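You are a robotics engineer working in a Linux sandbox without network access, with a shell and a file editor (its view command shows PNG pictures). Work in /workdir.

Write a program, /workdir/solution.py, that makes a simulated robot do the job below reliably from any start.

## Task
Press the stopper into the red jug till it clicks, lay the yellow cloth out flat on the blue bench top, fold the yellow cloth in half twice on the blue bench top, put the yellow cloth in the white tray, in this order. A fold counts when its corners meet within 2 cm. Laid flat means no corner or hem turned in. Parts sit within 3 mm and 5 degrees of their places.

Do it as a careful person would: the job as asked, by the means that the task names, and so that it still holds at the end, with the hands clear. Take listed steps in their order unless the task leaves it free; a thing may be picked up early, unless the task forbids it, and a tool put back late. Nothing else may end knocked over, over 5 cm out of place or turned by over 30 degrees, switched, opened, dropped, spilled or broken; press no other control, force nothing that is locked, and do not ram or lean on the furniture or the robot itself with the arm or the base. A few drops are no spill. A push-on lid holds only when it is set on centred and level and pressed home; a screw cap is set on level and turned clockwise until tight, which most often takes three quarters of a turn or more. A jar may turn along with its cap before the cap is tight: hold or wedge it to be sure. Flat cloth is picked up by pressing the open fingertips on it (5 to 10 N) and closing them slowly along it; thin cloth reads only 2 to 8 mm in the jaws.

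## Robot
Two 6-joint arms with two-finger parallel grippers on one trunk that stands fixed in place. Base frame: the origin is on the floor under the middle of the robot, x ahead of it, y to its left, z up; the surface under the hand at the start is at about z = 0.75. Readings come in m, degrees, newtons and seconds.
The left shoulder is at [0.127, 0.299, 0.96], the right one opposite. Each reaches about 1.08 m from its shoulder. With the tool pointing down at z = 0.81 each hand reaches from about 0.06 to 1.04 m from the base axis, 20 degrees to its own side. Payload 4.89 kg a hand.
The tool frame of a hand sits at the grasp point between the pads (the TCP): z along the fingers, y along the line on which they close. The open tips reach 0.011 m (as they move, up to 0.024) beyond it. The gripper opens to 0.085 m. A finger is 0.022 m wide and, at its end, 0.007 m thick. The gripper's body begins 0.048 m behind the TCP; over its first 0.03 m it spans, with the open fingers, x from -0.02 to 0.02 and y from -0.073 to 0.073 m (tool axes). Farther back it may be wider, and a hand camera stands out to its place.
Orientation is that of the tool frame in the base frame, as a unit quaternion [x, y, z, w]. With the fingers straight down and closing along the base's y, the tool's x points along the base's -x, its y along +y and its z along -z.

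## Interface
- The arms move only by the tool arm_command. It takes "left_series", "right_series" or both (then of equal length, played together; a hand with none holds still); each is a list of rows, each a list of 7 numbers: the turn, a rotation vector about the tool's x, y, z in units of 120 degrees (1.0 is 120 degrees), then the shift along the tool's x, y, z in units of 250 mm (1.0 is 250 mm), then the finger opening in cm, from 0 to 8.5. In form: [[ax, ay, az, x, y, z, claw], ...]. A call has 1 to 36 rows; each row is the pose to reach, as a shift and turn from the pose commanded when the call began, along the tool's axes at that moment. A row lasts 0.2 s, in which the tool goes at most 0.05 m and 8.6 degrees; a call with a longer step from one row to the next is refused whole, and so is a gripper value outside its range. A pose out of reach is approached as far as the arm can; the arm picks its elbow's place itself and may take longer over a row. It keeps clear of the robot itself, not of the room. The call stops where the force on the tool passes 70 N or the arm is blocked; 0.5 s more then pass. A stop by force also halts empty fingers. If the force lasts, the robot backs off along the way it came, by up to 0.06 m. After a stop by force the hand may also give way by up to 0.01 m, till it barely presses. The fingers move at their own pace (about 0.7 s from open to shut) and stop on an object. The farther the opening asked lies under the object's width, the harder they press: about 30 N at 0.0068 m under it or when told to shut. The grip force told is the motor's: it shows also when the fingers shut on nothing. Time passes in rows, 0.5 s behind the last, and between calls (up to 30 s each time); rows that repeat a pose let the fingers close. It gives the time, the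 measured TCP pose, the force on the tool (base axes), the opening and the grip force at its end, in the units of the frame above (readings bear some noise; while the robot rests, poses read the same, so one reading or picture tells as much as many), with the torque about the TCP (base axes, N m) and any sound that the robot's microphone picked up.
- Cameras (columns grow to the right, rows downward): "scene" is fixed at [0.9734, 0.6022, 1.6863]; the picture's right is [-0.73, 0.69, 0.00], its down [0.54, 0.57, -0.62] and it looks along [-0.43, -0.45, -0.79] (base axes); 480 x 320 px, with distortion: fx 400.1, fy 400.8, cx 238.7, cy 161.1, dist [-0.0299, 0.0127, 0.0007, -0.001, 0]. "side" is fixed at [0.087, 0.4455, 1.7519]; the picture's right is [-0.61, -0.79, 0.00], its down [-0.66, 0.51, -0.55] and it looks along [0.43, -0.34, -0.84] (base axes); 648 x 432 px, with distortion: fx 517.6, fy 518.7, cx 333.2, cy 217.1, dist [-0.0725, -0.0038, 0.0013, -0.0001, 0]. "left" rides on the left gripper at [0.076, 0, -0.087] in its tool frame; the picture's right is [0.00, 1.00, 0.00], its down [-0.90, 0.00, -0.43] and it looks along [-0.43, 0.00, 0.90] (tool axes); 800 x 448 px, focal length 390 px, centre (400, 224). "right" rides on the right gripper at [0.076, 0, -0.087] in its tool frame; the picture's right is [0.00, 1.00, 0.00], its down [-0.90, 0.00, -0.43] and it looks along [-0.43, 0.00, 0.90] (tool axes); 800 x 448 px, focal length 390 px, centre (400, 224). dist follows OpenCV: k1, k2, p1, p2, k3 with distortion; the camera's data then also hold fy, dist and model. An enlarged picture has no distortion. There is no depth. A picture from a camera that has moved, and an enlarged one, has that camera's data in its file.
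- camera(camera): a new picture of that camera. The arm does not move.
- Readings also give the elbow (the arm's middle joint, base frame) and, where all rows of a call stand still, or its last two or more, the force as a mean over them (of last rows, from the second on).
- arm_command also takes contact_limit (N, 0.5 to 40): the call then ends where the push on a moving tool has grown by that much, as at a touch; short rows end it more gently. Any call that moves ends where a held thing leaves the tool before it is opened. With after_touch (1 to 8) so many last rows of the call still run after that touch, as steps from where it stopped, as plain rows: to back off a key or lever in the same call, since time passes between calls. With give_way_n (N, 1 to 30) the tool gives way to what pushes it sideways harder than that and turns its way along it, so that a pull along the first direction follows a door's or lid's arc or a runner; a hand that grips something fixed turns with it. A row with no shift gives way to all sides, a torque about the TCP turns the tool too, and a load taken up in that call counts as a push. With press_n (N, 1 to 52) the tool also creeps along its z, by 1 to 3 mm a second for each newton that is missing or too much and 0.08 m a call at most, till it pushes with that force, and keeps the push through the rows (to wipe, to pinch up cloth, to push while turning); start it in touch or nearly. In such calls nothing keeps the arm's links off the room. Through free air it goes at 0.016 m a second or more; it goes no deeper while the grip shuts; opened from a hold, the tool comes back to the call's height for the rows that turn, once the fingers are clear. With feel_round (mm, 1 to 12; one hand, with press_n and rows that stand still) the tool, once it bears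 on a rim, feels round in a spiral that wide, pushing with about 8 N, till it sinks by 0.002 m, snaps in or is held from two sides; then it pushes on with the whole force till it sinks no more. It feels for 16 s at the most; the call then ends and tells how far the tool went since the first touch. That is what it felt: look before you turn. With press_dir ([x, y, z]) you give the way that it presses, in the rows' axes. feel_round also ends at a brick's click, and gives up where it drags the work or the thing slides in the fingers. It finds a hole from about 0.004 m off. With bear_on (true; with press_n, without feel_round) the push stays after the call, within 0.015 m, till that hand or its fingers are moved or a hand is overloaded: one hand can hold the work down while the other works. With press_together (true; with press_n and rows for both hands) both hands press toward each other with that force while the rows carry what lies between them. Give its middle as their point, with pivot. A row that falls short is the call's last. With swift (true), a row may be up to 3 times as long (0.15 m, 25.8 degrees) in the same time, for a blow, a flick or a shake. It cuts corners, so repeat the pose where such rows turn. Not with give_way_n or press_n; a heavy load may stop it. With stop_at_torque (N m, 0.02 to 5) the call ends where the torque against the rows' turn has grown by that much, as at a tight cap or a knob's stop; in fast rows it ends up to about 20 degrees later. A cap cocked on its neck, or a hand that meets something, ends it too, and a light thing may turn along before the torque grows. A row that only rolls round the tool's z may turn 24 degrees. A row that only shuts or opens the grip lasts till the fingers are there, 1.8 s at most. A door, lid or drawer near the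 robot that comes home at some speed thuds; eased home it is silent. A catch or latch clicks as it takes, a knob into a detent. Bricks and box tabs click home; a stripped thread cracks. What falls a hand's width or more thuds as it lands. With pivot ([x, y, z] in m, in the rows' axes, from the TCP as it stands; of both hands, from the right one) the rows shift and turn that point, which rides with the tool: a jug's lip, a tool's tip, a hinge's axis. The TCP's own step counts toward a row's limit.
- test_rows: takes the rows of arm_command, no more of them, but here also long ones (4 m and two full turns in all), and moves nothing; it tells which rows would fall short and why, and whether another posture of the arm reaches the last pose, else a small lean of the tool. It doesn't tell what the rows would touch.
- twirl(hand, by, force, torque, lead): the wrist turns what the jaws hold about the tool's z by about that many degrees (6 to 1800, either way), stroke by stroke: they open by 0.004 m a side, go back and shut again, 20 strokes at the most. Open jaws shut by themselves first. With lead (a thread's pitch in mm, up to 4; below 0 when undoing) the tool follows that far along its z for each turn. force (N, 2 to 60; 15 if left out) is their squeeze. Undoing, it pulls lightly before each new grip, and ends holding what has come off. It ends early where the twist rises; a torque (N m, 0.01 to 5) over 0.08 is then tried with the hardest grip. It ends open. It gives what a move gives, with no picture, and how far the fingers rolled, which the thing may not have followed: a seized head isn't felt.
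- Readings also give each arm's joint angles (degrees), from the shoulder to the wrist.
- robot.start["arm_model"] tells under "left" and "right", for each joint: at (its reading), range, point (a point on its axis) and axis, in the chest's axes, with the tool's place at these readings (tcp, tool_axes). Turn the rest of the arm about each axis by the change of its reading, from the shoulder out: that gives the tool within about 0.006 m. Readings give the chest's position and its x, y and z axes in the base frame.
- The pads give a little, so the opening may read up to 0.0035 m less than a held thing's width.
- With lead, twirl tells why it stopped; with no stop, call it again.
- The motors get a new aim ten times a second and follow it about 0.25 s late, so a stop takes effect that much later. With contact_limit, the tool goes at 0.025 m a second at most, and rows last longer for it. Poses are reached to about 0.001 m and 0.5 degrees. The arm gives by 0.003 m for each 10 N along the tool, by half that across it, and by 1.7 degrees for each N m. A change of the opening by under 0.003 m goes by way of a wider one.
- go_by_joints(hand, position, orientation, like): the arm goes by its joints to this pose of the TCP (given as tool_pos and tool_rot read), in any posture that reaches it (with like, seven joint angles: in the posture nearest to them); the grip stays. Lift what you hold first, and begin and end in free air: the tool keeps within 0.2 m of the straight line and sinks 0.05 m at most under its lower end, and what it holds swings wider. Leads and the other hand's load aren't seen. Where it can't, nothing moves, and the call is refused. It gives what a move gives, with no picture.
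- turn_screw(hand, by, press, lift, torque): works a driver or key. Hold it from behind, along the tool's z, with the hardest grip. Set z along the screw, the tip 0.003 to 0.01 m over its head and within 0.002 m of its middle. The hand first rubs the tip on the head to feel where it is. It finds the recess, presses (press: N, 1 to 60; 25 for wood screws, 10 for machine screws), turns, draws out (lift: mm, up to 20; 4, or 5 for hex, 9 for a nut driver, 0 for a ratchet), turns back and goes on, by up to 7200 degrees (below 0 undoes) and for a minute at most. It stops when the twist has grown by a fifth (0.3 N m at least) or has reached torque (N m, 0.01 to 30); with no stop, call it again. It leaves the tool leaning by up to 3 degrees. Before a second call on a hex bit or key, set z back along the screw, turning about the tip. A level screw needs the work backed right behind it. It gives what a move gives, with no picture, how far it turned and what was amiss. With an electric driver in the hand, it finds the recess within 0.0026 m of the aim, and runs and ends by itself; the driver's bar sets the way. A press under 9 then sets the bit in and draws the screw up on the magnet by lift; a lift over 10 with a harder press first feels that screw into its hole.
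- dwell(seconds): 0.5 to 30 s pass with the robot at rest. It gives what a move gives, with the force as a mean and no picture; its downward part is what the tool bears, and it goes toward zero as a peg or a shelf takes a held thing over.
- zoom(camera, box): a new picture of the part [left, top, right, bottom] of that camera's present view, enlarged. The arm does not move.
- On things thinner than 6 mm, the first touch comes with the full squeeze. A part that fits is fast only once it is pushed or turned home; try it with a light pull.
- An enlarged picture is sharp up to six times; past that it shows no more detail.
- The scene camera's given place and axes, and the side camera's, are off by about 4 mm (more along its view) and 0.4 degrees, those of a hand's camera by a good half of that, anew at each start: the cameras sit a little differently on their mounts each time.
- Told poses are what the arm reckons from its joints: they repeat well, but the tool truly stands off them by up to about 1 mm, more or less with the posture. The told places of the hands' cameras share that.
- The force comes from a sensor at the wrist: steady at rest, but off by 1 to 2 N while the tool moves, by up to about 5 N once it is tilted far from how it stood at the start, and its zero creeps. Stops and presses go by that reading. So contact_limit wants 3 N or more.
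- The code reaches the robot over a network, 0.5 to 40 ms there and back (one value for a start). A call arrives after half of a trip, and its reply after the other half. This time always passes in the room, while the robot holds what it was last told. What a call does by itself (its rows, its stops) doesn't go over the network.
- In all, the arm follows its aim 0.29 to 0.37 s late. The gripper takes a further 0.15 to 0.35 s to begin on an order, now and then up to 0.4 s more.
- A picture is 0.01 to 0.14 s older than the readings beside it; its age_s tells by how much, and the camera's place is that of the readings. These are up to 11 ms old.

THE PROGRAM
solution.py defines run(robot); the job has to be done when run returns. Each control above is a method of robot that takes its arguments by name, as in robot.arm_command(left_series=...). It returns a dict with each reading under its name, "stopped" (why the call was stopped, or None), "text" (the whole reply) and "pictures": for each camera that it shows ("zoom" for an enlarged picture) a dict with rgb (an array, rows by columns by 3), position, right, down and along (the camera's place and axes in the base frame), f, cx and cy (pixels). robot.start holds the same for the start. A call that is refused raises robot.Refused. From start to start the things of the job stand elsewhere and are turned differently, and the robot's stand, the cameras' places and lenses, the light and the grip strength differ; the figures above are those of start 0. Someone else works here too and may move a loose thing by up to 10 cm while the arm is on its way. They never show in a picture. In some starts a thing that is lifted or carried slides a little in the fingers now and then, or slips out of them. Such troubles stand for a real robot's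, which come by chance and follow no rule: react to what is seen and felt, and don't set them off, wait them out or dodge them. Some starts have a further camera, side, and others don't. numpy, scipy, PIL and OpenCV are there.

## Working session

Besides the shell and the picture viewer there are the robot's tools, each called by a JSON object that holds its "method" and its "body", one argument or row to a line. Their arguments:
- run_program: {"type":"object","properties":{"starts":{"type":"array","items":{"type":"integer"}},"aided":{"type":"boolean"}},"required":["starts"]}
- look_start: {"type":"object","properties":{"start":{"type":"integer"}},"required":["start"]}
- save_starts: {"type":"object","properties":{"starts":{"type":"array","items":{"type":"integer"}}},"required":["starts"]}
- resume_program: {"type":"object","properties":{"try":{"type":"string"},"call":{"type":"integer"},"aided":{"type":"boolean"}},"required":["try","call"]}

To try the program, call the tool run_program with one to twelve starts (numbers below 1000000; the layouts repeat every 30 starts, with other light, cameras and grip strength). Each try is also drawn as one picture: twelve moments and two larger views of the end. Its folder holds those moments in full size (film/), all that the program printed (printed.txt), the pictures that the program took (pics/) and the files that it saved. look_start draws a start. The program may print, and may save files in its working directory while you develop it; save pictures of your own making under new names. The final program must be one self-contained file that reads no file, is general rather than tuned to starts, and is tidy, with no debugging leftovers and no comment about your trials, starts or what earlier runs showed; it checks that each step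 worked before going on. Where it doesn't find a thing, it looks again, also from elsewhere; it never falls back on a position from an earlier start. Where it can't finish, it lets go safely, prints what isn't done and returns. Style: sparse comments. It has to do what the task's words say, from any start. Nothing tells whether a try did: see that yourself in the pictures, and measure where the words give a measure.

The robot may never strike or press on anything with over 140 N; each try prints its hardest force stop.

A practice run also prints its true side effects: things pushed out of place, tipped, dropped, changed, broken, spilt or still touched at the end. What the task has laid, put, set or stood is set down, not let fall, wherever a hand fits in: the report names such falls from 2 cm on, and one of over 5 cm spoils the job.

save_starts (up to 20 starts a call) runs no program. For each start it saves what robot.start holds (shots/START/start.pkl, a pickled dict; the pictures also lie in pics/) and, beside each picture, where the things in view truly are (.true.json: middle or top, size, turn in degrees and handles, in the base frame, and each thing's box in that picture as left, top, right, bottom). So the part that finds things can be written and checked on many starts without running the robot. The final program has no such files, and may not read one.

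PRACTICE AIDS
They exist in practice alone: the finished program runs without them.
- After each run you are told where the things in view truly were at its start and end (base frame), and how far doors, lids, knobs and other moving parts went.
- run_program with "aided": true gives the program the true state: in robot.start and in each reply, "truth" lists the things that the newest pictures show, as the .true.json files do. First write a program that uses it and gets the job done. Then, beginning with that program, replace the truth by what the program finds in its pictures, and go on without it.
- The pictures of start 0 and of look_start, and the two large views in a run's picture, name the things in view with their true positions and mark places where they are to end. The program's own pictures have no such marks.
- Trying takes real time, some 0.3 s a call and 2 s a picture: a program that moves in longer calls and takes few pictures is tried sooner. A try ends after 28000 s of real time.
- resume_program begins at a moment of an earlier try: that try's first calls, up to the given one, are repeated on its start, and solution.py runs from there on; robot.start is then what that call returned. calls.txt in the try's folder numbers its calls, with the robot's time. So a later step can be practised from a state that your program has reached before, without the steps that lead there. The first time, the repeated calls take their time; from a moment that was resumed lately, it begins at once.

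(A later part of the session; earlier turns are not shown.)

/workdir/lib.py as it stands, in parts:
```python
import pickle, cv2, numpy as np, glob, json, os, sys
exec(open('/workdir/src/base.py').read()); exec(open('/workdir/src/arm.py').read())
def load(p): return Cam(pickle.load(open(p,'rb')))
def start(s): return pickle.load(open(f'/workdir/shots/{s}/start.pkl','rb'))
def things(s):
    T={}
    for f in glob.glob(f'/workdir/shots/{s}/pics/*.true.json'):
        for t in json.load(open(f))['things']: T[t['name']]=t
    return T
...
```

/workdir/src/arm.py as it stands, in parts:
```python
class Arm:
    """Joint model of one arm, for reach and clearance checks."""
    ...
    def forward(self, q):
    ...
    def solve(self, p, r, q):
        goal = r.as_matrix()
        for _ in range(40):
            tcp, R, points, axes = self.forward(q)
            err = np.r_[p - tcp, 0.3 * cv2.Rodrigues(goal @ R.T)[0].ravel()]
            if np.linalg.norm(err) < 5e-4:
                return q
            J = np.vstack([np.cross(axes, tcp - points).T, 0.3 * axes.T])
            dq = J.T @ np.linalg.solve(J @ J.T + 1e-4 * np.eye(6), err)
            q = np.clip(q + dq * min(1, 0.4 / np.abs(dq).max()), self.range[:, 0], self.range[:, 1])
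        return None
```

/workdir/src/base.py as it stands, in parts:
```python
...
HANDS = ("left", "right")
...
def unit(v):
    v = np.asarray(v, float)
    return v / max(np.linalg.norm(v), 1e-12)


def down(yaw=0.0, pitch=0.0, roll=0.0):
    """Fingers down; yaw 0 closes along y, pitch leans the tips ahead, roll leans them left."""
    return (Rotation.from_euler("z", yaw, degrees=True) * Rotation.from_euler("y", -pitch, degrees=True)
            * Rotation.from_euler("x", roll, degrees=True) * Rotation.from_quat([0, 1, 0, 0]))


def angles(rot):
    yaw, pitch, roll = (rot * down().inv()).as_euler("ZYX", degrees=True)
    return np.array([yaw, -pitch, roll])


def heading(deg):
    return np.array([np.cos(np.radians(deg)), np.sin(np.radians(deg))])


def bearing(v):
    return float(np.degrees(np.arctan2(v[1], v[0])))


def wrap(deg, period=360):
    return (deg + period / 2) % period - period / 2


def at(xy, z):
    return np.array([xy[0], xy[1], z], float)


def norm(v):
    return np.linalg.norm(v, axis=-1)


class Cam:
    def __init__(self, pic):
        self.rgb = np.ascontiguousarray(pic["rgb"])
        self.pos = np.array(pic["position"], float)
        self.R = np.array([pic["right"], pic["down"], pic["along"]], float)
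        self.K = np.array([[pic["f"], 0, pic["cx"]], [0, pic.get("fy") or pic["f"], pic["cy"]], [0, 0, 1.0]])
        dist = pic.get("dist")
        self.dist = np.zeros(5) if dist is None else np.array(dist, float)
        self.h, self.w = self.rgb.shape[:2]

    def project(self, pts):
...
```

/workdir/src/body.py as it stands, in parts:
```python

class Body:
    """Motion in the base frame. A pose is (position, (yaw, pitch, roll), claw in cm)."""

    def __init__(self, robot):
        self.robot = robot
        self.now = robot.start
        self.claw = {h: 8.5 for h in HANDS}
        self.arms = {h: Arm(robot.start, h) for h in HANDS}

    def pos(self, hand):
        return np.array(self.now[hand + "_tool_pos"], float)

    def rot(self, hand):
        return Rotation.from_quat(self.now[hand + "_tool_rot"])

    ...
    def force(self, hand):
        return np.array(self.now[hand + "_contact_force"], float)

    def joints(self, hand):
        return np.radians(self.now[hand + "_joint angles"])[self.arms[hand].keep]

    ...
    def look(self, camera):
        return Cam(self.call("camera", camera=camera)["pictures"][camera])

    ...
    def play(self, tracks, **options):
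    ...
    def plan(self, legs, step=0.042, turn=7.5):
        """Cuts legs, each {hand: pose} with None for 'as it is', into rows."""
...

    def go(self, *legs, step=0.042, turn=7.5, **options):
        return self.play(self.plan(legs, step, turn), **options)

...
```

View /workdir/v/a.jpg

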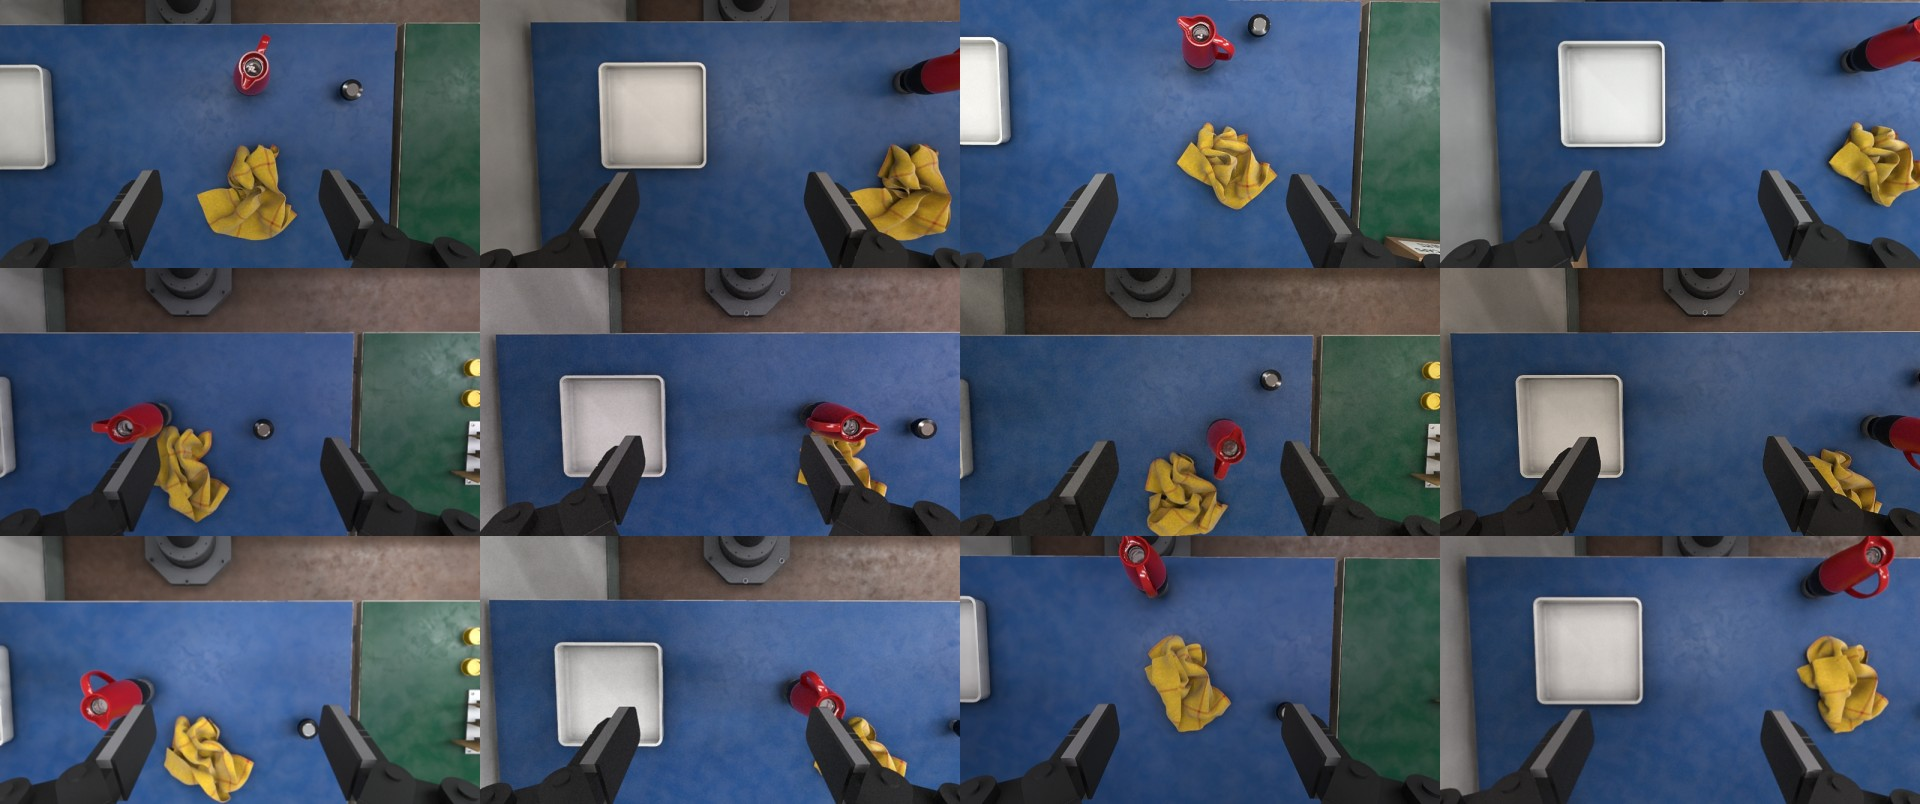

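View /workdir/v/b.jpg

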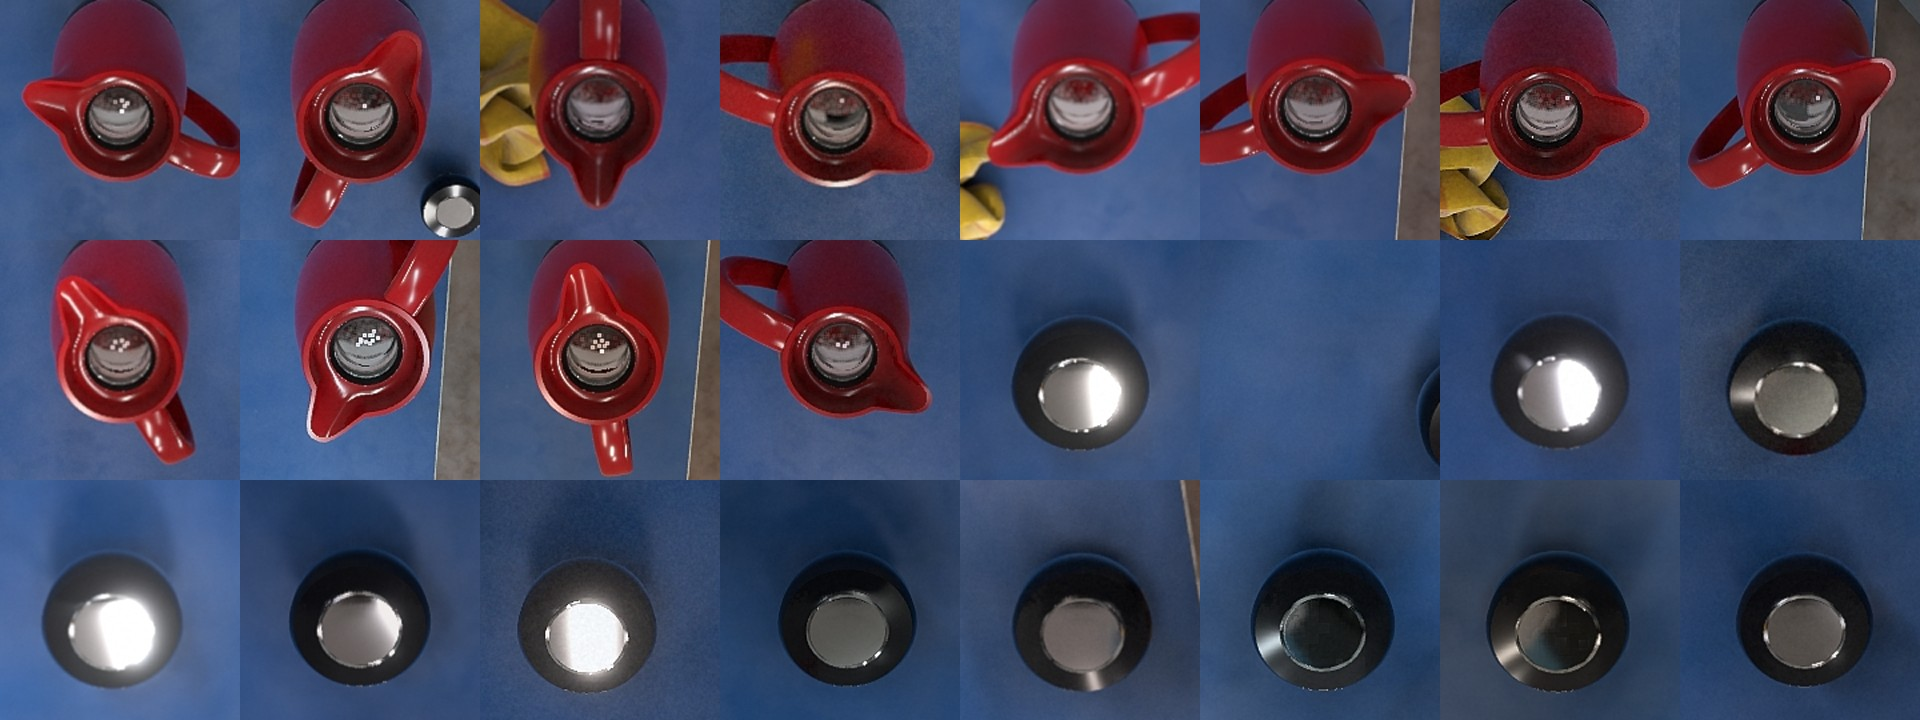

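```bash
cd /workdir; cat > src/see.py <<'EOF'


BENCH_Z = 0.75
MOUTH_Z = BENCH_Z + 0.167
JUG_TOP = BENCH_Z + 0.2
STOPPER_R = 0.024
STOPPER_H = 0.041
TRAY_RIM = BENCH_Z + 0.032


class Map:
    """A picture seen from straight above on a level plane: rows run along x, columns along y."""

    def __init__(self, cam, middle, half, res, z=BENCH_Z):
        half = np.broadcast_to(half, 2)
        self.res, self.z, self.cam = res, z, cam
        self.origin = np.asarray(middle[:2], float) - half
        self.xy = self.place(np.moveaxis(np.indices(np.round(2 * half / res).astype(int) + 1), 0, -1))
        pts = np.dstack([self.xy, np.full(self.xy.shape[:2], z)])
        px = cam.project(pts).astype(np.float32)
        u, v = px[..., 0], px[..., 1]
        self.seen = (u > 1) & (u < cam.w - 2) & (v > 1) & (v < cam.h - 2) & ((pts - cam.pos) @ cam.R[2] > 0.02)
        if cam.on_hand:
            side = np.abs(u - cam.K[0, 2]) / cam.K[0, 0]
            self.seen &= (side < 0.31) | ((v - cam.K[1, 2]) / cam.K[1, 1] < np.clip(side - 0.39, 0.11, 0.41))
        smooth = cv2.GaussianBlur(cam.rgb.astype(np.float32), (0, 0), 0.7)
        self.rgb = cv2.remap(smooth, u, v, cv2.INTER_LINEAR, borderMode=cv2.BORDER_REPLICATE)
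        r, g, b = np.moveaxis(self.rgb, -1, 0)
        self.light = self.rgb.max(-1)
        top = self.light + 8
        self.blue = (b - np.maximum(r, 0.75 * g)) / top
        self.red = (r - np.maximum(g, b)) / top
        self.yellow = (np.minimum(r, 1.25 * g) - np.maximum(b, 1.6 * (g - r))) / top * (g < 1.25 * r)

    def place(self, cell):
        return self.origin + np.asarray(cell) * self.res

    def cell(self, xy):
        return (np.asarray(xy)[..., :2] - self.origin) / self.res

    def ring(self, values, inner, outer):
        n = int(np.ceil(outer / self.res)) + 1
        r = np.hypot(*np.mgrid[-n:n + 1, -n:n + 1])
        kernel = np.clip(outer / self.res - r + 0.5, 0, 1) * np.clip(r - inner / self.res + 0.5, 0, 1)
        kernel = (kernel / kernel.sum()).astype(np.float32)
        weight = cv2.filter2D(self.seen.astype(np.float32), -1, kernel, borderType=cv2.BORDER_CONSTANT)
        total = cv2.filter2D((values * self.seen).astype(np.float32), -1, kernel, borderType=cv2.BORDER_CONSTANT)
        return np.where(weight > 0.8, total / np.maximum(weight, 0.1), np.nan)

    def peak(self, score):
        score = np.nan_to_num(score, nan=-9)
        cell = np.unravel_index(score.argmax(), score.shape)
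        return self.place(cell), float(score[cell])


def largest(mask):
    labels, n = ndimage.label(mask)
    return labels == 1 + np.bincount(labels.ravel())[1:].argmax() if n else mask


def opened(mask, cells):
    kernel = cv2.getStructuringElement(cv2.MORPH_ELLIPSE, (cells, cells))
    return cv2.morphologyEx(mask.astype(np.uint8), cv2.MORPH_OPEN, kernel) > 0


def inside(xy, box, margin=0.0):
    return ((xy >= box[0] + margin) & (xy <= box[1] - margin)).all(-1)


def find_bench(cams):
    """The lower and upper corner of the blue top, as far as it is seen."""
    maps = [Map(c, (0.75, 0), (0.65, 0.95), 0.005) for c in cams]
    seen = np.any([m.seen for m in maps], 0)
    blue = largest(opened(np.any([m.seen & (m.blue > 0.14) & (m.light > 25) for m in maps], 0), 3))
    if blue.sum() < 4000:
        return None
    span = [slice(None), slice(None)]
    for axis in (0, 1, 0, 1):
        cut = tuple(slice(None) if a == axis else span[a] for a in (0, 1))
        count = blue[cut].sum(1 - axis)
        run = np.flatnonzero(largest((count > 0.3 * seen[cut].sum(1 - axis)) & (count > 10)))
        span[axis] = slice(run[0], run[-1] + 1)
    return maps[0].place([[s.start for s in span], [s.stop - 1 for s in span]])


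def find_tray(cam, bench):
    """Middle, half size and turn of the tray's rim, and whether all of it is in view."""
    m = Map(cam, bench.mean(0), (bench[1] - bench[0]) / 2 + 0.03, 0.002, TRAY_RIM)
    pale = (m.light - m.rgb.min(-1) < 0.24 * m.light) & (m.blue < 0.16) & m.seen
    if not pale.any():
        return None
    pale &= m.light > 0.4 * np.percentile(m.light[m.seen], 98)
    pale &= inside(cam.pos[:2] + (m.xy - cam.pos[:2]) * (cam.pos[2] - BENCH_Z) / (cam.pos[2] - TRAY_RIM), bench, 0.012)
    pale = largest(opened(ndimage.binary_fill_holes(pale), 7))
    if pale.sum() * m.res ** 2 < 0.015:
        return None
    middle, size, turn = cv2.minAreaRect(np.argwhere(pale).astype(np.float32))
    if abs(wrap(turn, 180)) > 45:
        size = size[::-1]
    whole = m.seen[ndimage.binary_dilation(pale, iterations=4)].all()
    return m.place(middle), np.array(size) * m.res / 2, wrap(turn, 90), whole


def find_red(cam, bench):
    m = Map(cam, bench.mean(0), (bench[1] - bench[0]) / 2 + 0.08, 0.004, BENCH_Z + 0.13)
    red = largest(opened((m.red > 0.4) & (m.yellow < 0.25) & m.seen, 3))
    return (m.xy[red].mean(0), red.sum() * m.res ** 2) if red.sum() * m.res ** 2 > 0.001 else None


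def find_mouth(cam, near, reach=0.13):
    score = 0
    for half, res in ((reach + 0.03, 0.001), (0.028, 0.00025)):
        m = Map(cam, near, half, res, MOUTH_Z)
        red = np.clip(m.red, 0, 0.5) / 0.5
        if res > 0.0005:
            near, score = m.peak(m.ring(red, 0.016, 0.024) - m.ring(red, 0, 0.014))
        else:
            near, _ = m.peak(m.ring(red, 0.0152, 0.0172) - m.ring(red, 0.0128, 0.0148))
    return near if score > 0.5 else None


def find_stopper(cam, near, reach, foot=BENCH_Z, bench=None):
    """Where a colourless disc of the stopper's size stands out, and how clearly."""
    score = 0
    for half, res in ((np.asarray(reach) + 0.04, 0.002), (0.04, 0.0005)):
        m = Map(cam, near, half, res, foot + 0.034)
        colour = np.clip((np.maximum(m.blue, np.maximum(m.red, m.yellow)) - 0.08) / 0.2, 0, 1) * np.clip(m.light / 45, 0, 1)
        if res > 0.001:
            contrast = m.ring(colour, STOPPER_R + 0.005, STOPPER_R + 0.013) - m.ring(colour, 0, STOPPER_R - 0.002)
            near, score = m.peak(contrast if bench is None else np.where(inside(m.xy, bench), contrast, -1))
        else:
            near, _ = m.peak(m.ring(colour, STOPPER_R, STOPPER_R + 0.003) - m.ring(colour, STOPPER_R - 0.003, STOPPER_R))
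    return near, score


def find_handle(cams, axis):
    """The bearing of the jug's handle, from views on opposite sides."""
    turns = np.arange(0, 360, 2.0)
    total = np.zeros(len(turns))
    for radius, z, weight in ((0.036, 0.175, 1), (0.042, 0.172, 1), (0.05, 0.168, 2), (0.056, 0.162, 2)):
        maps = [Map(c, axis, 0.07, 0.001, BENCH_Z + z) for c in cams]
        red = np.min([np.clip(m.red / 0.4, 0, 1) for m in maps], 0)
        line = ndimage.map_coordinates(red, maps[0].cell(axis + radius * heading(turns).T).T, order=1)
        total += weight * line + (np.roll(line, len(turns) // 2) * 0.5 if weight == 1 else 0)
    return float(turns[ndimage.gaussian_filter1d(total, 5, mode="wrap").argmax()])
EOF
python3 - <<'EOF'
s=open('/workdir/src/base.py').read()
s=s.replace('''    def __init__(self, pic):
        self.rgb''','''    def __init__(self, pic, on_hand=False):
        self.on_hand = on_hand
        self.rgb''')
open('/workdir/src/base.py','w').write(s)
s=open('/workdir/src/body.py').read()
s=s.replace('''["pictures"][camera])''','''["pictures"][camera], camera in HANDS)''')
open('/workdir/src/body.py','w').write(s)
s=open('/workdir/lib.py').read()
s=s.replace("def load(p): return Cam(pickle.load(open(p,'rb')))","exec(open('/workdir/src/see.py').read())\ndef load(p):\n    d=pickle.load(open(p,'rb')); return Cam(d, d['rgb'].shape[1]==800 and abs(d['f']-390)<20)\nnp.set_printoptions(precision=3,suppress=True,linewidth=200)")
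open('/workdir/lib.py','w').write(s)
EOF
cat > t1.py <<'EOF'
from lib import *
import time
S=[30, 31, 33, 34, 35, 37, 38, 40, 44, 52, 54, 57]
for s in S:
    t0=time.time()
    T=things(s%30); d=f'runs/006_start{s}/'
    L,R,j1,j2,s1=[load(d+n+'.pkl') for n in 'L R j1 j2 s1'.split()]
    st=[]
    for h in HANDS:
        p=json.load(open(d+f'pics/000_{h}.json')); p['rgb']=cv2.imread(d+f'pics/000_{h}.png')[:,:,::-1]; st.append(Cam(p,True))
    B=find_bench([L,R]+st); b=np.array(T['blue bench top']['top'][:2])
    tr=find_tray(R,B); J=T['small red jug']; j=np.array(J['centre'][:2])+0.0125*heading(J['yaw']); so=np.array(T['small black stopper']['centre'][:2])
    red=[find_red(c,B) for c in (L,R)]
    m1,m2=find_mouth(j1,j),find_mouth(j2,j); m=(m1+m2)/2
    sp,sc=find_stopper(L,B.mean(0),(B[1]-B[0])/2,bench=B); sp2,sc2=find_stopper(s1,so,0.1)
    Ry=lambda a:np.array([heading(a),heading(a+90)])
    yaw=float(np.clip(bearing(j-so),-120,120))
    e=Ry(90)@(m1-m)
    print(s,(B-b).ravel(),'tray',tr[0]-T['tray']['top'][:2],tr[1],round(tr[2],1),tr[3],'red',[None if r is None else (r[0]-j).round(2) for r in red])
    print('    m',(Ry(J['yaw'])@(m-j)*1000).round(1),'e',(e*1000).round(1),'hd',wrap(find_handle([j1,j2],m)-J['yaw']-180),'st',((sp-so)*1000).round(0),round(sc,2),(Ry(yaw)@(sp2-so)*1000-e*1000).round(1),round(sc2,2),round(time.time()-t0,1))
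EOF
python3 t1.py
```

```text
30 [-0.345 -0.61   0.35   0.605] tray [0.    0.001] [0.119 0.119] 0.0 False red [None, array([ 0.  , -0.03])]
    m [-1.7  0.4] e [2.  0.1] hd 0.0 st [ 6. -0.] 0.95 [-1.5 -0.6] 0.98 0.4
31 [-0.345 -0.61   0.355  0.61 ] tray [ 0.002 -0.002] [0.117 0.118] 0.0 True red [array([-0.  ,  0.01]), array([ 0.01, -0.02])]
    m [-0.8  0.6] e [2.5 1.6] hd 2.0 st [-2. -1.] 0.94 [14.7 60. ] 0.99 0.4
33 [-0.35  -0.595  0.255  0.605] tray [-0.002  0.009] [0.116 0.118] 0.0 False red [array([-0.01, -0.01]), array([-0.01, -0.01])]
    m [-1.6  1.1] e [0.4 0.4] hd 1.0 st [-6. -4.] 0.83 [ 0.1 -0.3] 0.98 0.4
34 [-0.35  -0.385  0.29   0.605] tray [-0.002  0.043] [0.118 0.078] 0.0 False red [array([ 0.01, -0.  ]), array([-0.01, -0.04])]
    m [-0.6  0.6] e [ 2.3 -0.4] hd 1.0 st [ 3. -0.] 0.86 [ 0.2 -0.8] 0.93 0.4
35 [-0.35  -0.615  0.345  0.605] tray [ 0.001 -0.002] [0.119 0.121] 0.0 False red [array([-0.02, -0.02]), array([-0.03, -0.01])]
    m [-1.3  0.2] e [ 0.4 -0.5] hd -1.0 st [ -61. -483.] 0.53 [-0.6 -1.1] 0.99 0.4
37 [-0.35  -0.295  0.335  0.605] tray [-0.001  0.082] [0.119 0.035] 0.0 True red [array([0., 0.]), array([0.  , 0.01])]
    m [-0.3  1.1] e [-0.5  0.4] hd 1.0 st [-346. -345.] 0.56 [-0.2 -0.2] 0.96 0.4
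38 [-0.345 -0.605  0.225  0.605] tray [-0.001  0.   ] [0.118 0.119] 0.0 False red [array([0.  , 0.01]), None]
    m [-0.7 -0.3] e [ 3.1 -2.4] hd 1.0 st [-132. -646.] 0.49 [-1.  -0.5] 1.0 0.4
40 [-0.345 -0.605  0.35   0.61 ] tray [-0.001  0.003] [0.118 0.12 ] 0.0 True red [array([0.03, 0.02]), array([ 0.03, -0.01])]
    m [-1.7 -0. ] e [0.8 2.1] hd 1.0 st [-3.  5.] 0.9 [-2.3  0.5] 0.95 0.4
44 [-0.345 -0.315  0.345  0.61 ] tray [-0.001  0.077] [0.118 0.046] 0.0 False red [array([ 0.01, -0.  ]), array([ 0.  , -0.05])]
    m [-2.6 -0.8] e [1.1 0. ] hd -4.0 st [-4.  5.] 0.89 [1.4 2.2] 0.96 0.4
52 [-0.345 -0.395  0.355  0.61 ] tray [0.003 0.036] [0.118 0.083] 0.0 False red [array([-0., -0.]), None]
    m [-1.4 -0.3] e [2.6 1.7] hd 1.0 st [-1. -1.] 0.86 [-1.5 -0.7] 0.82 0.4
54 [-0.35  -0.61   0.33   0.605] tray [-0.01   0.001] [0.106 0.121] 0.0 False red [array([-0.01,  0.  ]), array([-0.  , -0.03])]
    m [-0.3 -1.2] e [ 0.9 -0.2] hd -1.0 st [-0. -1.] 0.91 [ 1.5 -0.6] 0.88 0.4
57 [-0.345 -0.61   0.35   0.615] tray [-0.001 -0.001] [0.118 0.119] 0.0 True red [array([0.01, 0.  ]), array([ 0.01, -0.01])]
    m [-1.1 -0.3] e [0.2 2.9] hd 1.0 st [-3.  5.] 0.92 [-1.4 -1.8] 0.91 0.4
```

```bash
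cd /workdir; python3 - <<'EOF'
s=open('src/see.py').read()
s=s.replace("(count > 0.3 * seen[cut].sum(1 - axis)) & (count > 10)","(count > 0.12 * seen[cut].sum(1 - axis)) & (count > 6)")
s=s.replace("red = largest(opened((m.red > 0.4) & (m.yellow < 0.25) & m.seen, 3))","red = largest(opened((m.red > 0.3) & (m.yellow < 0.2) & m.seen, 2))")
s=s.replace("m.res ** 2 > 0.001 else None","m.res ** 2 > 0.0007 else None")
open('src/see.py','w').write(s)
s=open('src/base.py').read()
i=s.index('def down('); j=s.index('def heading')
s=s[:i]+'''def down(yaw=0.0, pitch=0.0, roll=0.0):
    """Fingers down; at yaw 0 they close along y. Pitch leans the tips ahead, roll leans them left."""
    return Rotation.from_euler("YXZ", [-pitch, roll, yaw], degrees=True) * Rotation.from_quat([0, 1, 0, 0])


def angles(rot):
    pitch, roll, yaw = (rot * down().inv()).as_euler("YXZ", degrees=True)
    return np.array([yaw, -pitch, roll])


'''+s[j:]
open('src/base.py','w').write(s)
s=open('src/arm.py').read()
s=s.replace('''            if np.linalg.norm(err) < 5e-4:
                return q
''','''            if np.linalg.norm(err) < 5e-4:
                return q if q[2] > np.radians(14) and abs(np.sin(q[4])) > 0.25 else None
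''')
s+='''
    def spheres(self, q, claw):
        """Rows of x, y, z and radius that cover the arm from the elbow down."""
        tcp, R, points, _ = self.forward(q)
        elbow, wrist1, wrist2 = points[2:5]
        hub = tcp - 0.242 * R[:, 2]
        balls = [(*(elbow + (wrist1 - elbow) * t), 0.045) for t in np.linspace(0, 1, 8)]
        balls += [(*elbow, 0.07), (*wrist1, 0.055), (*(wrist1 + wrist2) / 2, 0.045), (*wrist2, 0.048), (*hub, 0.048)]
        balls += [(*(tcp - d * R[:, 2]), 0.043) for d in (0.09, 0.13, 0.18)]
        balls += [(*(tcp + R @ [0.076, 0, -0.087]), 0.032)]
        for side in (-1, 1):
            balls += [(*(tcp + R @ [0, side * (claw / 200 + out), z]), r)
                      for out, z, r in ((0.004, 0.01, 0.013), (0.014, -0.02, 0.018), (0.012, -0.05, 0.022))]
        return np.array(balls)
'''
open('src/arm.py','w').write(s)
s=open('src/body.py').read()
s=s.replace('''class Body:''','''class Failed(Exception):
    pass


class Unsafe(Failed):
    pass


class Body:''')
s=s.replace('''        self.arms = {h: Arm(robot.start, h) for h in HANDS}
''','''        self.arms = {h: Arm(robot.start, h) for h in HANDS}
        self.bench = None
        self.jug = None
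        self.handle = None
''')
i=s.index('    def go(self')
s=s[:i]+'''    def room(self, balls, past_jug=True):
        """The least gap between these spheres and the walls or the jug."""
        p, r = balls[:, :3], balls[:, 3]
        gaps = [1.0]
        if self.bench is not None:
            gaps += [(p[:, 1] - r - self.bench[0, 1]).min() + 0.01, (self.bench[1, 0] - p[:, 0] - r).min() - 0.02]
        if self.jug is not None and past_jug:
            posts = [(self.jug, 0.037, JUG_TOP - 0.07), (self.jug, 0.028, JUG_TOP - 0.025)]
            if self.handle is None:
                posts += [(self.jug, 0.065, JUG_TOP - 0.065)]
            else:
                posts += [(self.jug + d * heading(self.handle), 0.016, JUG_TOP - 0.03) for d in (0.047, -0.03)]
            for xy, radius, top in posts:
                gaps.append((np.hypot(norm(p[:, :2] - xy), np.maximum(p[:, 2] - top, 0)) - radius - r).min())
        return min(gaps)

    def safe(self, tracks, past_jug=True, margin=0.006):
        """Whether all rows are in reach and clear of the walls, the jug and the other arm."""
        q = {h: self.joints(h) for h in HANDS}
        balls = {h: self.arms[h].spheres(q[h], self.claw[h]) for h in HANDS}

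        def gap():
            a, b = balls.values()
            between = (norm(a[:, None, :3] - b[None, :, :3]) - a[:, None, 3] - b[None, :, 3]).min()
            return min(between - 0.01, *(self.room(balls[h], past_jug) for h in tracks))

        least = min(margin, gap() - 0.002)
        for row in zip(*tracks.values()):
            for h, (p, a, claw) in zip(tracks, row):
                q[h] = self.arms[h].solve(p, down(*a), q[h])
                if q[h] is None:
                    return False
                balls[h] = self.arms[h].spheres(q[h], claw)
            if gap() < least:
                return False
        return True

    def go(self, *legs, step=0.042, turn=7.5, past_jug=True, **options):
        tracks = self.plan(legs, step, turn)
        if not self.safe(tracks, past_jug):
            raise Unsafe("no clear way for the arm")
        return self.play(tracks, **options)

    def move(self, hand, p=None, a=None, claw=None, rows=1, rest=0, **options):
        return self.go({hand: (p, a, claw), "rows": rows, "rest": rest}, **options)

    def within_reach(self, hand, p, a):
        """The point, drawn toward the shoulder as far as the arm needs."""
        arm, p = self.arms[hand], np.array(p, float)
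        for _ in range(30):
            q = arm.solve(p, down(*np.r_[a, 0, 0][:3]), self.joints(hand))
            if q is not None and q[2] > np.radians(20):
                break
            p[:2] += 0.012 * unit(arm.point[0, :2] - p[:2])
        return p

    def route(self, goals, then=(), floor=BENCH_Z + 0.11):
        """Legs that bring the hands to their goals over whatever stands between, or None."""
        for height in (floor, JUG_TOP + 0.05, JUG_TOP + 0.11):
            for turn_late in (False, True):
                rise, cross = {}, {}
                for h, (p, a, claw) in goals.items():
                    here, now = self.pos(h), angles(self.rot(h))
                    a = now if a is None else a
                    if here[2] < height - 0.005 and (norm(here[:2] - p[:2]) > 0.02 or abs(now[0] - np.ravel(a)[0]) > 10):
                        rise[h] = (self.within_reach(h, at(here, height), now),)
                        cross[h] = (self.within_reach(h, at(p, max(height, p[2])), a), None if turn_late else a, claw)
                    elif here[2] >= height - 0.005:
                        cross[h] = (self.within_reach(h, at(p, max(height, p[2])), a), None if turn_late else a, claw)
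                legs = [leg for leg in (rise, cross) if leg] + [dict(goals, rest=1)]
                if self.safe(self.plan(legs + list(then))):
                    return legs
        return None

    def travel(self, goals, **options):
        legs = self.route(goals, **options)
        if legs is None:
            raise Unsafe("no clear way for the arm")
        return self.go(*legs)
'''
open('src/body.py','w').write(s)
EOF
cat > src/jug.py <<'EOF'


class Bench(Body):
    """Finds the things on the bench."""

    def __init__(self, robot):
        super().__init__(robot)
        self.tray = None
        self.views = []
        self.lens_error = np.zeros(2)

    def aside(self, hand):
        return np.array([0.48, 0.34 if hand == "left" else -0.26, JUG_TOP + 0.15]), (0, 0, 0), 8.5

    def survey(self, ahead=0.64, left=0.0):
        goals = {"left": (np.array([ahead, 0.27 + left, 1.2]), (0, -22), 8.5),
                 "right": (np.array([ahead, -0.14 + min(left, 0) / 2, 1.2]), (0, -22), 8.5)}
        self.travel({h: (self.within_reach(h, p, a), a, c) for h, (p, a, c) in goals.items()})
        self.views = [self.look(h) for h in HANDS]
        return self.views

    def search(self, find, what):
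        """Looks from one place after another till find makes something of the pictures."""
        for place in (None, (0.64, 0), (0.52, 0.13), (0.76, 0.1), (0.52, -0.12), (0.76, -0.1)):
            try:
                views = self.views if place is None else self.survey(*place)
            except Unsafe:
                continue
            for cam in views:
                found = find(cam)
                if found is not None:
                    return found
        raise Failed(f"the {what} was not found")

    def overview(self):
        first = [Cam(self.robot.start["pictures"][h], True) for h in HANDS]
        self.bench = self.search(lambda cam: find_bench(first + self.views), "blue bench top")

        def tray(cam):
            found = find_tray(cam, self.bench)
            return found if found is not None and found[1].min() > 0.08 else None

        self.tray = self.search(tray, "white tray")


class JugWork(Bench):
    HAND = "left"

    def free_yaw(self, xy, z, claw, prefer=0.0):
        """The yaw nearest to the preferred one that leaves the most room at this place."""
        arm, options = self.arms[self.HAND], []
        for yaw in np.arange(-135, 136, 15.0):
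            q = arm.solve(at(xy, z), down(yaw), self.joints(self.HAND))
            if q is not None:
                options.append((min(self.room(arm.spheres(q, claw)), 0.035) - 0.00005 * abs(yaw - prefer), yaw))
        if not options:
            raise Failed("the stopper is out of reach")
        return max(options)[1]

    def over_jug(self, xy, yaw):
        self.travel({self.HAND: (at(xy, JUG_TOP + 0.08), yaw, 8.5)})
        return self.look(self.HAND)

    def locate_jug(self):
        """Looks at the mouth from two opposite sides, which also tells how the camera sits."""
        hand = self.HAND
        for _ in range(4):
            def red(cam):
                return max(filter(None, (find_red(c, self.bench) for c in self.views)), key=lambda f: f[1], default=None)

            guess = self.search(red, "red jug")[0]
            self.views, self.jug, self.handle = [], guess, None
            self.travel({hand: (at(guess, JUG_TOP + 0.08), -90, 8.5), "right": self.aside("right")})
            first = self.look(hand)
            mouth = find_mouth(first, guess)
            if mouth is not None and norm(mouth - guess) > 0.035:
                first = self.over_jug(mouth, -90)
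                mouth = find_mouth(first, mouth)
            if mouth is None:
                continue
            second = self.over_jug(self.pos(hand)[:2] + 2 * (mouth - self.pos(hand)[:2]), 90)
            again = find_mouth(second, mouth)
            if again is not None and norm(again - mouth) < 0.016:
                self.jug = (mouth + again) / 2
                self.lens_error = turned((again - mouth) / 2, -90)
                self.handle = find_handle([first, second], self.jug)
                return
        raise Failed("the jug's mouth was not found")

    def seen_at(self, xy):
        return xy - turned(self.lens_error, angles(self.rot(self.HAND))[0])

    def stopper_in_view(self, cam):
        xy, score = find_stopper(cam, self.bench.mean(0), (self.bench[1] - self.bench[0]) / 2, bench=self.bench)
        return xy if score > 0.7 else None

    def take_stopper(self, xy):
        hand, grip_z = self.HAND, BENCH_Z + STOPPER_H + 0.001
        for _ in range(5):
            yaw = self.free_yaw(xy, grip_z, 7.5, angles(self.rot(hand))[0])
            self.travel({hand: (at(xy, BENCH_Z + 0.12), yaw, 7.5)})
            found, score = find_stopper(self.look(hand), xy, 0.12, bench=self.bench)
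            if score < 0.7:
                self.views = []
                xy = self.search(self.stopper_in_view, "stopper")
                continue
            moved, xy = norm(found - xy) > 0.02, self.seen_at(found)
            if moved:
                continue
            self.go({hand: (at(xy, grip_z + 0.04),)}, {hand: (at(xy, grip_z),), "step": 0.014})
            found, score = find_stopper(self.look(hand), xy, 0.02)
            self.log("at stopper", found - xy, score)
            self.move(hand, claw=3.8)
            if abs(self.gap(hand) - 2 * STOPPER_R) < 0.005:
                return
            self.go({hand: (None, None, 7.5)}, {hand: (at(xy, BENCH_Z + 0.12),)})
        raise Failed("the stopper could not be picked up")

    def insert(self, variant):
        hand = self.HAND
        seat_z = self.pos(hand)[2] - BENCH_Z + MOUTH_Z
        self.go({hand: (at(self.pos(hand), seat_z + 0.045),)}, {hand: (at(self.jug, seat_z + 0.045),), "rest": 1}, past_jug=False)
        self.log("over", self.gap(hand)); self.look(hand)
        self.move(hand, at(self.jug, seat_z + 0.008), past_jug=False, rest=1)
        self.move(hand, at(self.jug, seat_z - 0.03), step=0.003, contact_limit=4, past_jug=False)
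        self.log("touch", self.pos(hand) - at(self.jug, seat_z))
        if variant == 0:
            self.move(hand, rows=6, press_n=30, feel_round=4, past_jug=False)
            self.log("feel", self.pos(hand) - at(self.jug, seat_z))
        elif variant == 1:
            self.move(hand, rows=8, press_n=30, give_way_n=2, past_jug=False)
            self.log("give", self.pos(hand) - at(self.jug, seat_z))
        self.look(hand)
        self.go({hand: (None, None, 6.5)}, past_jug=False)
        self.go({hand: (at(self.jug, JUG_TOP + 0.045), None, None)}, {hand: (None, None, 0.0)}, past_jug=False); self.look(hand)
        self.move(hand, at(self.jug, JUG_TOP), step=0.004, contact_limit=4, past_jug=False)
        self.log("top", self.pos(hand)[2])
        for f in (20, 35, 50):
            self.move(hand, rows=5, press_n=f, past_jug=False)
            self.log("press", f, self.pos(hand)[2])
        self.move(hand, at(self.jug, JUG_TOP + 0.08), None, 8.5, past_jug=False); self.look(hand)
        self.log("done")

    def move_jug(self, goal):
        hand = self.HAND
        yaw = wrap(self.handle, 180)
        grip_z = BENCH_Z + 0.175
        self.over_jug(self.jug, yaw)
        self.move(hand, at(self.jug, grip_z), step=0.02, past_jug=False, rest=1); self.look(hand)
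        self.move(hand, claw=3.0, past_jug=False)
        self.log("jug grip")
        self.move(hand, at(self.jug, grip_z + 0.008), rest=2, past_jug=False)
        self.log("jug up"); self.look(hand)
        x = self.bench[0, 0] + 0.065
        self.go({hand: (at((x, self.jug[1]), grip_z + 0.008),)}, {hand: (at(goal, grip_z + 0.008),)}, step=0.03, past_jug=False)
        self.log("jug there")
        self.move(hand, at(goal, grip_z - 0.004), step=0.003, contact_limit=4, past_jug=False)
        self.log("jug down", self.pos(hand)[2] - grip_z)
        self.move(hand, claw=8.5, past_jug=False)
        self.move(hand, at(goal, JUG_TOP + 0.08), past_jug=False); self.look(hand)
        self.jug = np.array(goal)
        self.log("jug left")
EOF
python3 - <<'EOF'
s=open('/workdir/src/base.py').read()
s=s.replace('''def bearing(v):''','''def turned(v, deg):
    return np.asarray(v) @ np.array([heading(deg), heading(deg + 90)])


def bearing(v):''')
open('/workdir/src/base.py','w').write(s)
EOF
cat > src/dbg.py <<'EOF'

import time as _time, pickle as _pickle, json as _json
_T0 = _time.time()
def truth(reply, name):
    for x in reply.get("truth") or []:
        if x["name"] == name: return x
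def save(name, cam):
    _pickle.dump(dict(rgb=cam.rgb, position=cam.pos, right=cam.R[0], down=cam.R[1], along=cam.R[2], f=cam.K[0,0], fy=cam.K[1,1], cx=cam.K[0,2], cy=cam.K[1,2], dist=cam.dist), open(name + ".pkl", "wb"))
np.set_printoptions(precision=4, suppress=True, linewidth=200)
def _log(self, *a):
    with open("log.txt", "a") as f:
        print(f"[{self.now['time']:.1f} {_time.time()-_T0:.0f}s c{self.ncall}]", *a, file=f)
Body.log = _log
Body.ncall = 0
_call = Body.call
def _call2(self, name, **args):
    r = _call(self, name, **args)
    self.ncall += 1
    extra = [l for l in r["text"].split("\n") if not l.startswith(("left_", "right_", "chest", "time", "left joints", "right joints"))]
    with open("log.txt", "a") as f:
        if name in ("camera", "zoom"):
            print(f"      c{self.ncall} {name} {args}", file=f)
        else:
            hs = [h for h in HANDS if h + "_series" in args]
            print(f"      c{self.ncall} t{r['time']:.1f}", {k: v for k, v in args.items() if "series" not in k}, *[f"{h[0]}:{len(args[h+'_series'])} p{self.pos(h)} a{angles(self.rot(h)).round(0)} f{self.force(h)} g{self.gap(h)} {r[h+'_gripper_force']}" for h in hs], [e[:170] for e in extra] or "", file=f)
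    if r.get("truth"):
        with open("truth.jsonl", "a") as f: print(_json.dumps(dict(call=self.ncall, name=name, truth=r["truth"])), file=f)
    return r
Body.call = _call2
EOF
cat > src/e1.py <<'EOF'

def run(robot):
    b = JugWork(robot)
    b.overview()
    b.log(b.bench, b.tray)
    s = b.search(b.stopper_in_view, "stopper")
    b.locate_jug()
    b.log("jug", b.jug, b.handle, b.lens_error, s)
    b.take_stopper(s)
    b.insert(int(robot.start["left_tool_pos"][0] * 1e4) % 3)
    home = b.jug.copy()
    b.move_jug((b.bench[0, 0] + 0.065, b.bench[1, 1] - 0.07))
EOF
cat > mk.sh <<'EOF'
cd /workdir; cat src/base.py src/see.py src/arm.py src/body.py src/jug.py "$@" > solution.py; python3 -m py_compile solution.py; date
EOF
cat > fake.py <<'EOF'
# kinematic stand-in for the robot: checks motion code offline
from lib import *
class Fake:
    class Refused(Exception): pass
    def __init__(s, n):
        s.start=start(n); s.st={k:v for k,v in s.start.items() if k not in('pictures','arm_model')}; s.arms={h:Arm(s.start,h) for h in HANDS}; s.q={h:s.arms[h].at.copy() for h in HANDS}
    def arm_command(s, **a):
        for h in HANDS:
            rows=a.get(h+'_series')
            if not rows: continue
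            assert len(rows)<=36
            p0=np.array(s.st[h+'_tool_pos']); r0=Rotation.from_quat(s.st[h+'_tool_rot']); pp,rr=p0,r0
            for row in rows:
                p=p0+r0.apply(np.array(row[3:6])*0.25); r=r0*Rotation.from_rotvec(np.array(row[:3])*120,degrees=True)
                k=3 if a.get('swift') else 1
                assert norm(p-pp)<=0.05*k and np.degrees((rr.inv()*r).magnitude())<=8.6*k,(norm(p-pp),np.degrees((rr.inv()*r).magnitude()))
                pp,rr=p,r; q=s.arms[h].solve(p,r,s.q[h]); assert q is not None; s.q[h]=q
            s.st[h+'_tool_pos']=p.tolist(); s.st[h+'_tool_rot']=r.as_quat().tolist(); s.st[h+'_finger_gap']=row[6]/100
            j=np.zeros(7); j[s.arms[h].keep]=np.degrees(s.q[h]); s.st[h+'_joint angles']=j.tolist()
        s.st['time']+=0.2*len(a.get('left_series') or a.get('right_series'))+0.5
        return dict(s.st,pictures={})
EOF
sh mk.sh src/dbg.py src/e1.py; python3 t1.py | grep tray | cut -c1-150
```

```text
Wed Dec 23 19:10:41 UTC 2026
30 [-0.35  -0.61   0.35   0.605] tray [-0.001  0.001] [0.119 0.119] 0.0 False red [array([0.02, 0.  ]), array([ 0.01, -0.03])]
31 [-0.345 -0.61   0.355  0.61 ] tray [ 0.002 -0.002] [0.117 0.118] 0.0 True red [array([0.  , 0.01]), array([ 0.01, -0.02])]
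33 [-0.35  -0.595  0.255  0.605] tray [-0.002  0.009] [0.116 0.118] 0.0 False red [array([-0.01, -0.  ]), array([-0.  ,  0.01])]
34 [-0.35  -0.605  0.29   0.605] tray [-0.002  0.001] [0.118 0.12 ] 0.0 False red [array([ 0.01, -0.  ]), array([-0.  , -0.04])]
35 [-0.35  -0.615  0.345  0.605] tray [ 0.001 -0.002] [0.119 0.121] 0.0 False red [array([-0.01, -0.01]), array([-0.02, -0.01])]
37 [-0.35  -0.615  0.335  0.605] tray [-0.001 -0.003] [0.119 0.12 ] 0.0 False red [array([0., 0.]), array([0.  , 0.01])]
38 [-0.345 -0.605  0.225  0.605] tray [-0.001  0.   ] [0.118 0.119] 0.0 False red [array([0.01, 0.01]), array([0.01, 0.05])]
40 [-0.345 -0.605  0.35   0.61 ] tray [-0.001  0.003] [0.118 0.12 ] 0.0 True red [array([0.03, 0.03]), array([0.04, 0.  ])]
44 [-0.35  -0.6    0.345  0.61 ] tray [0.    0.003] [0.118 0.119] 0.0 False red [array([-0.  ,  0.01]), array([ 0.01, -0.04])]
52 [-0.345 -0.61   0.355  0.61 ] tray [0.003 0.   ] [0.118 0.118] 0.0 False red [array([-0.,  0.]), None]
54 [-0.35  -0.61   0.33   0.605] tray [-0.01   0.001] [0.106 0.121] 0.0 False red [array([-0.  ,  0.01]), array([ 0.  , -0.02])]
57 [-0.345 -0.61   0.35   0.615] tray [-0.001 -0.001] [0.118 0.119] 0.0 True red [array([0.01, 0.01]), array([ 0.01, -0.01])]
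```

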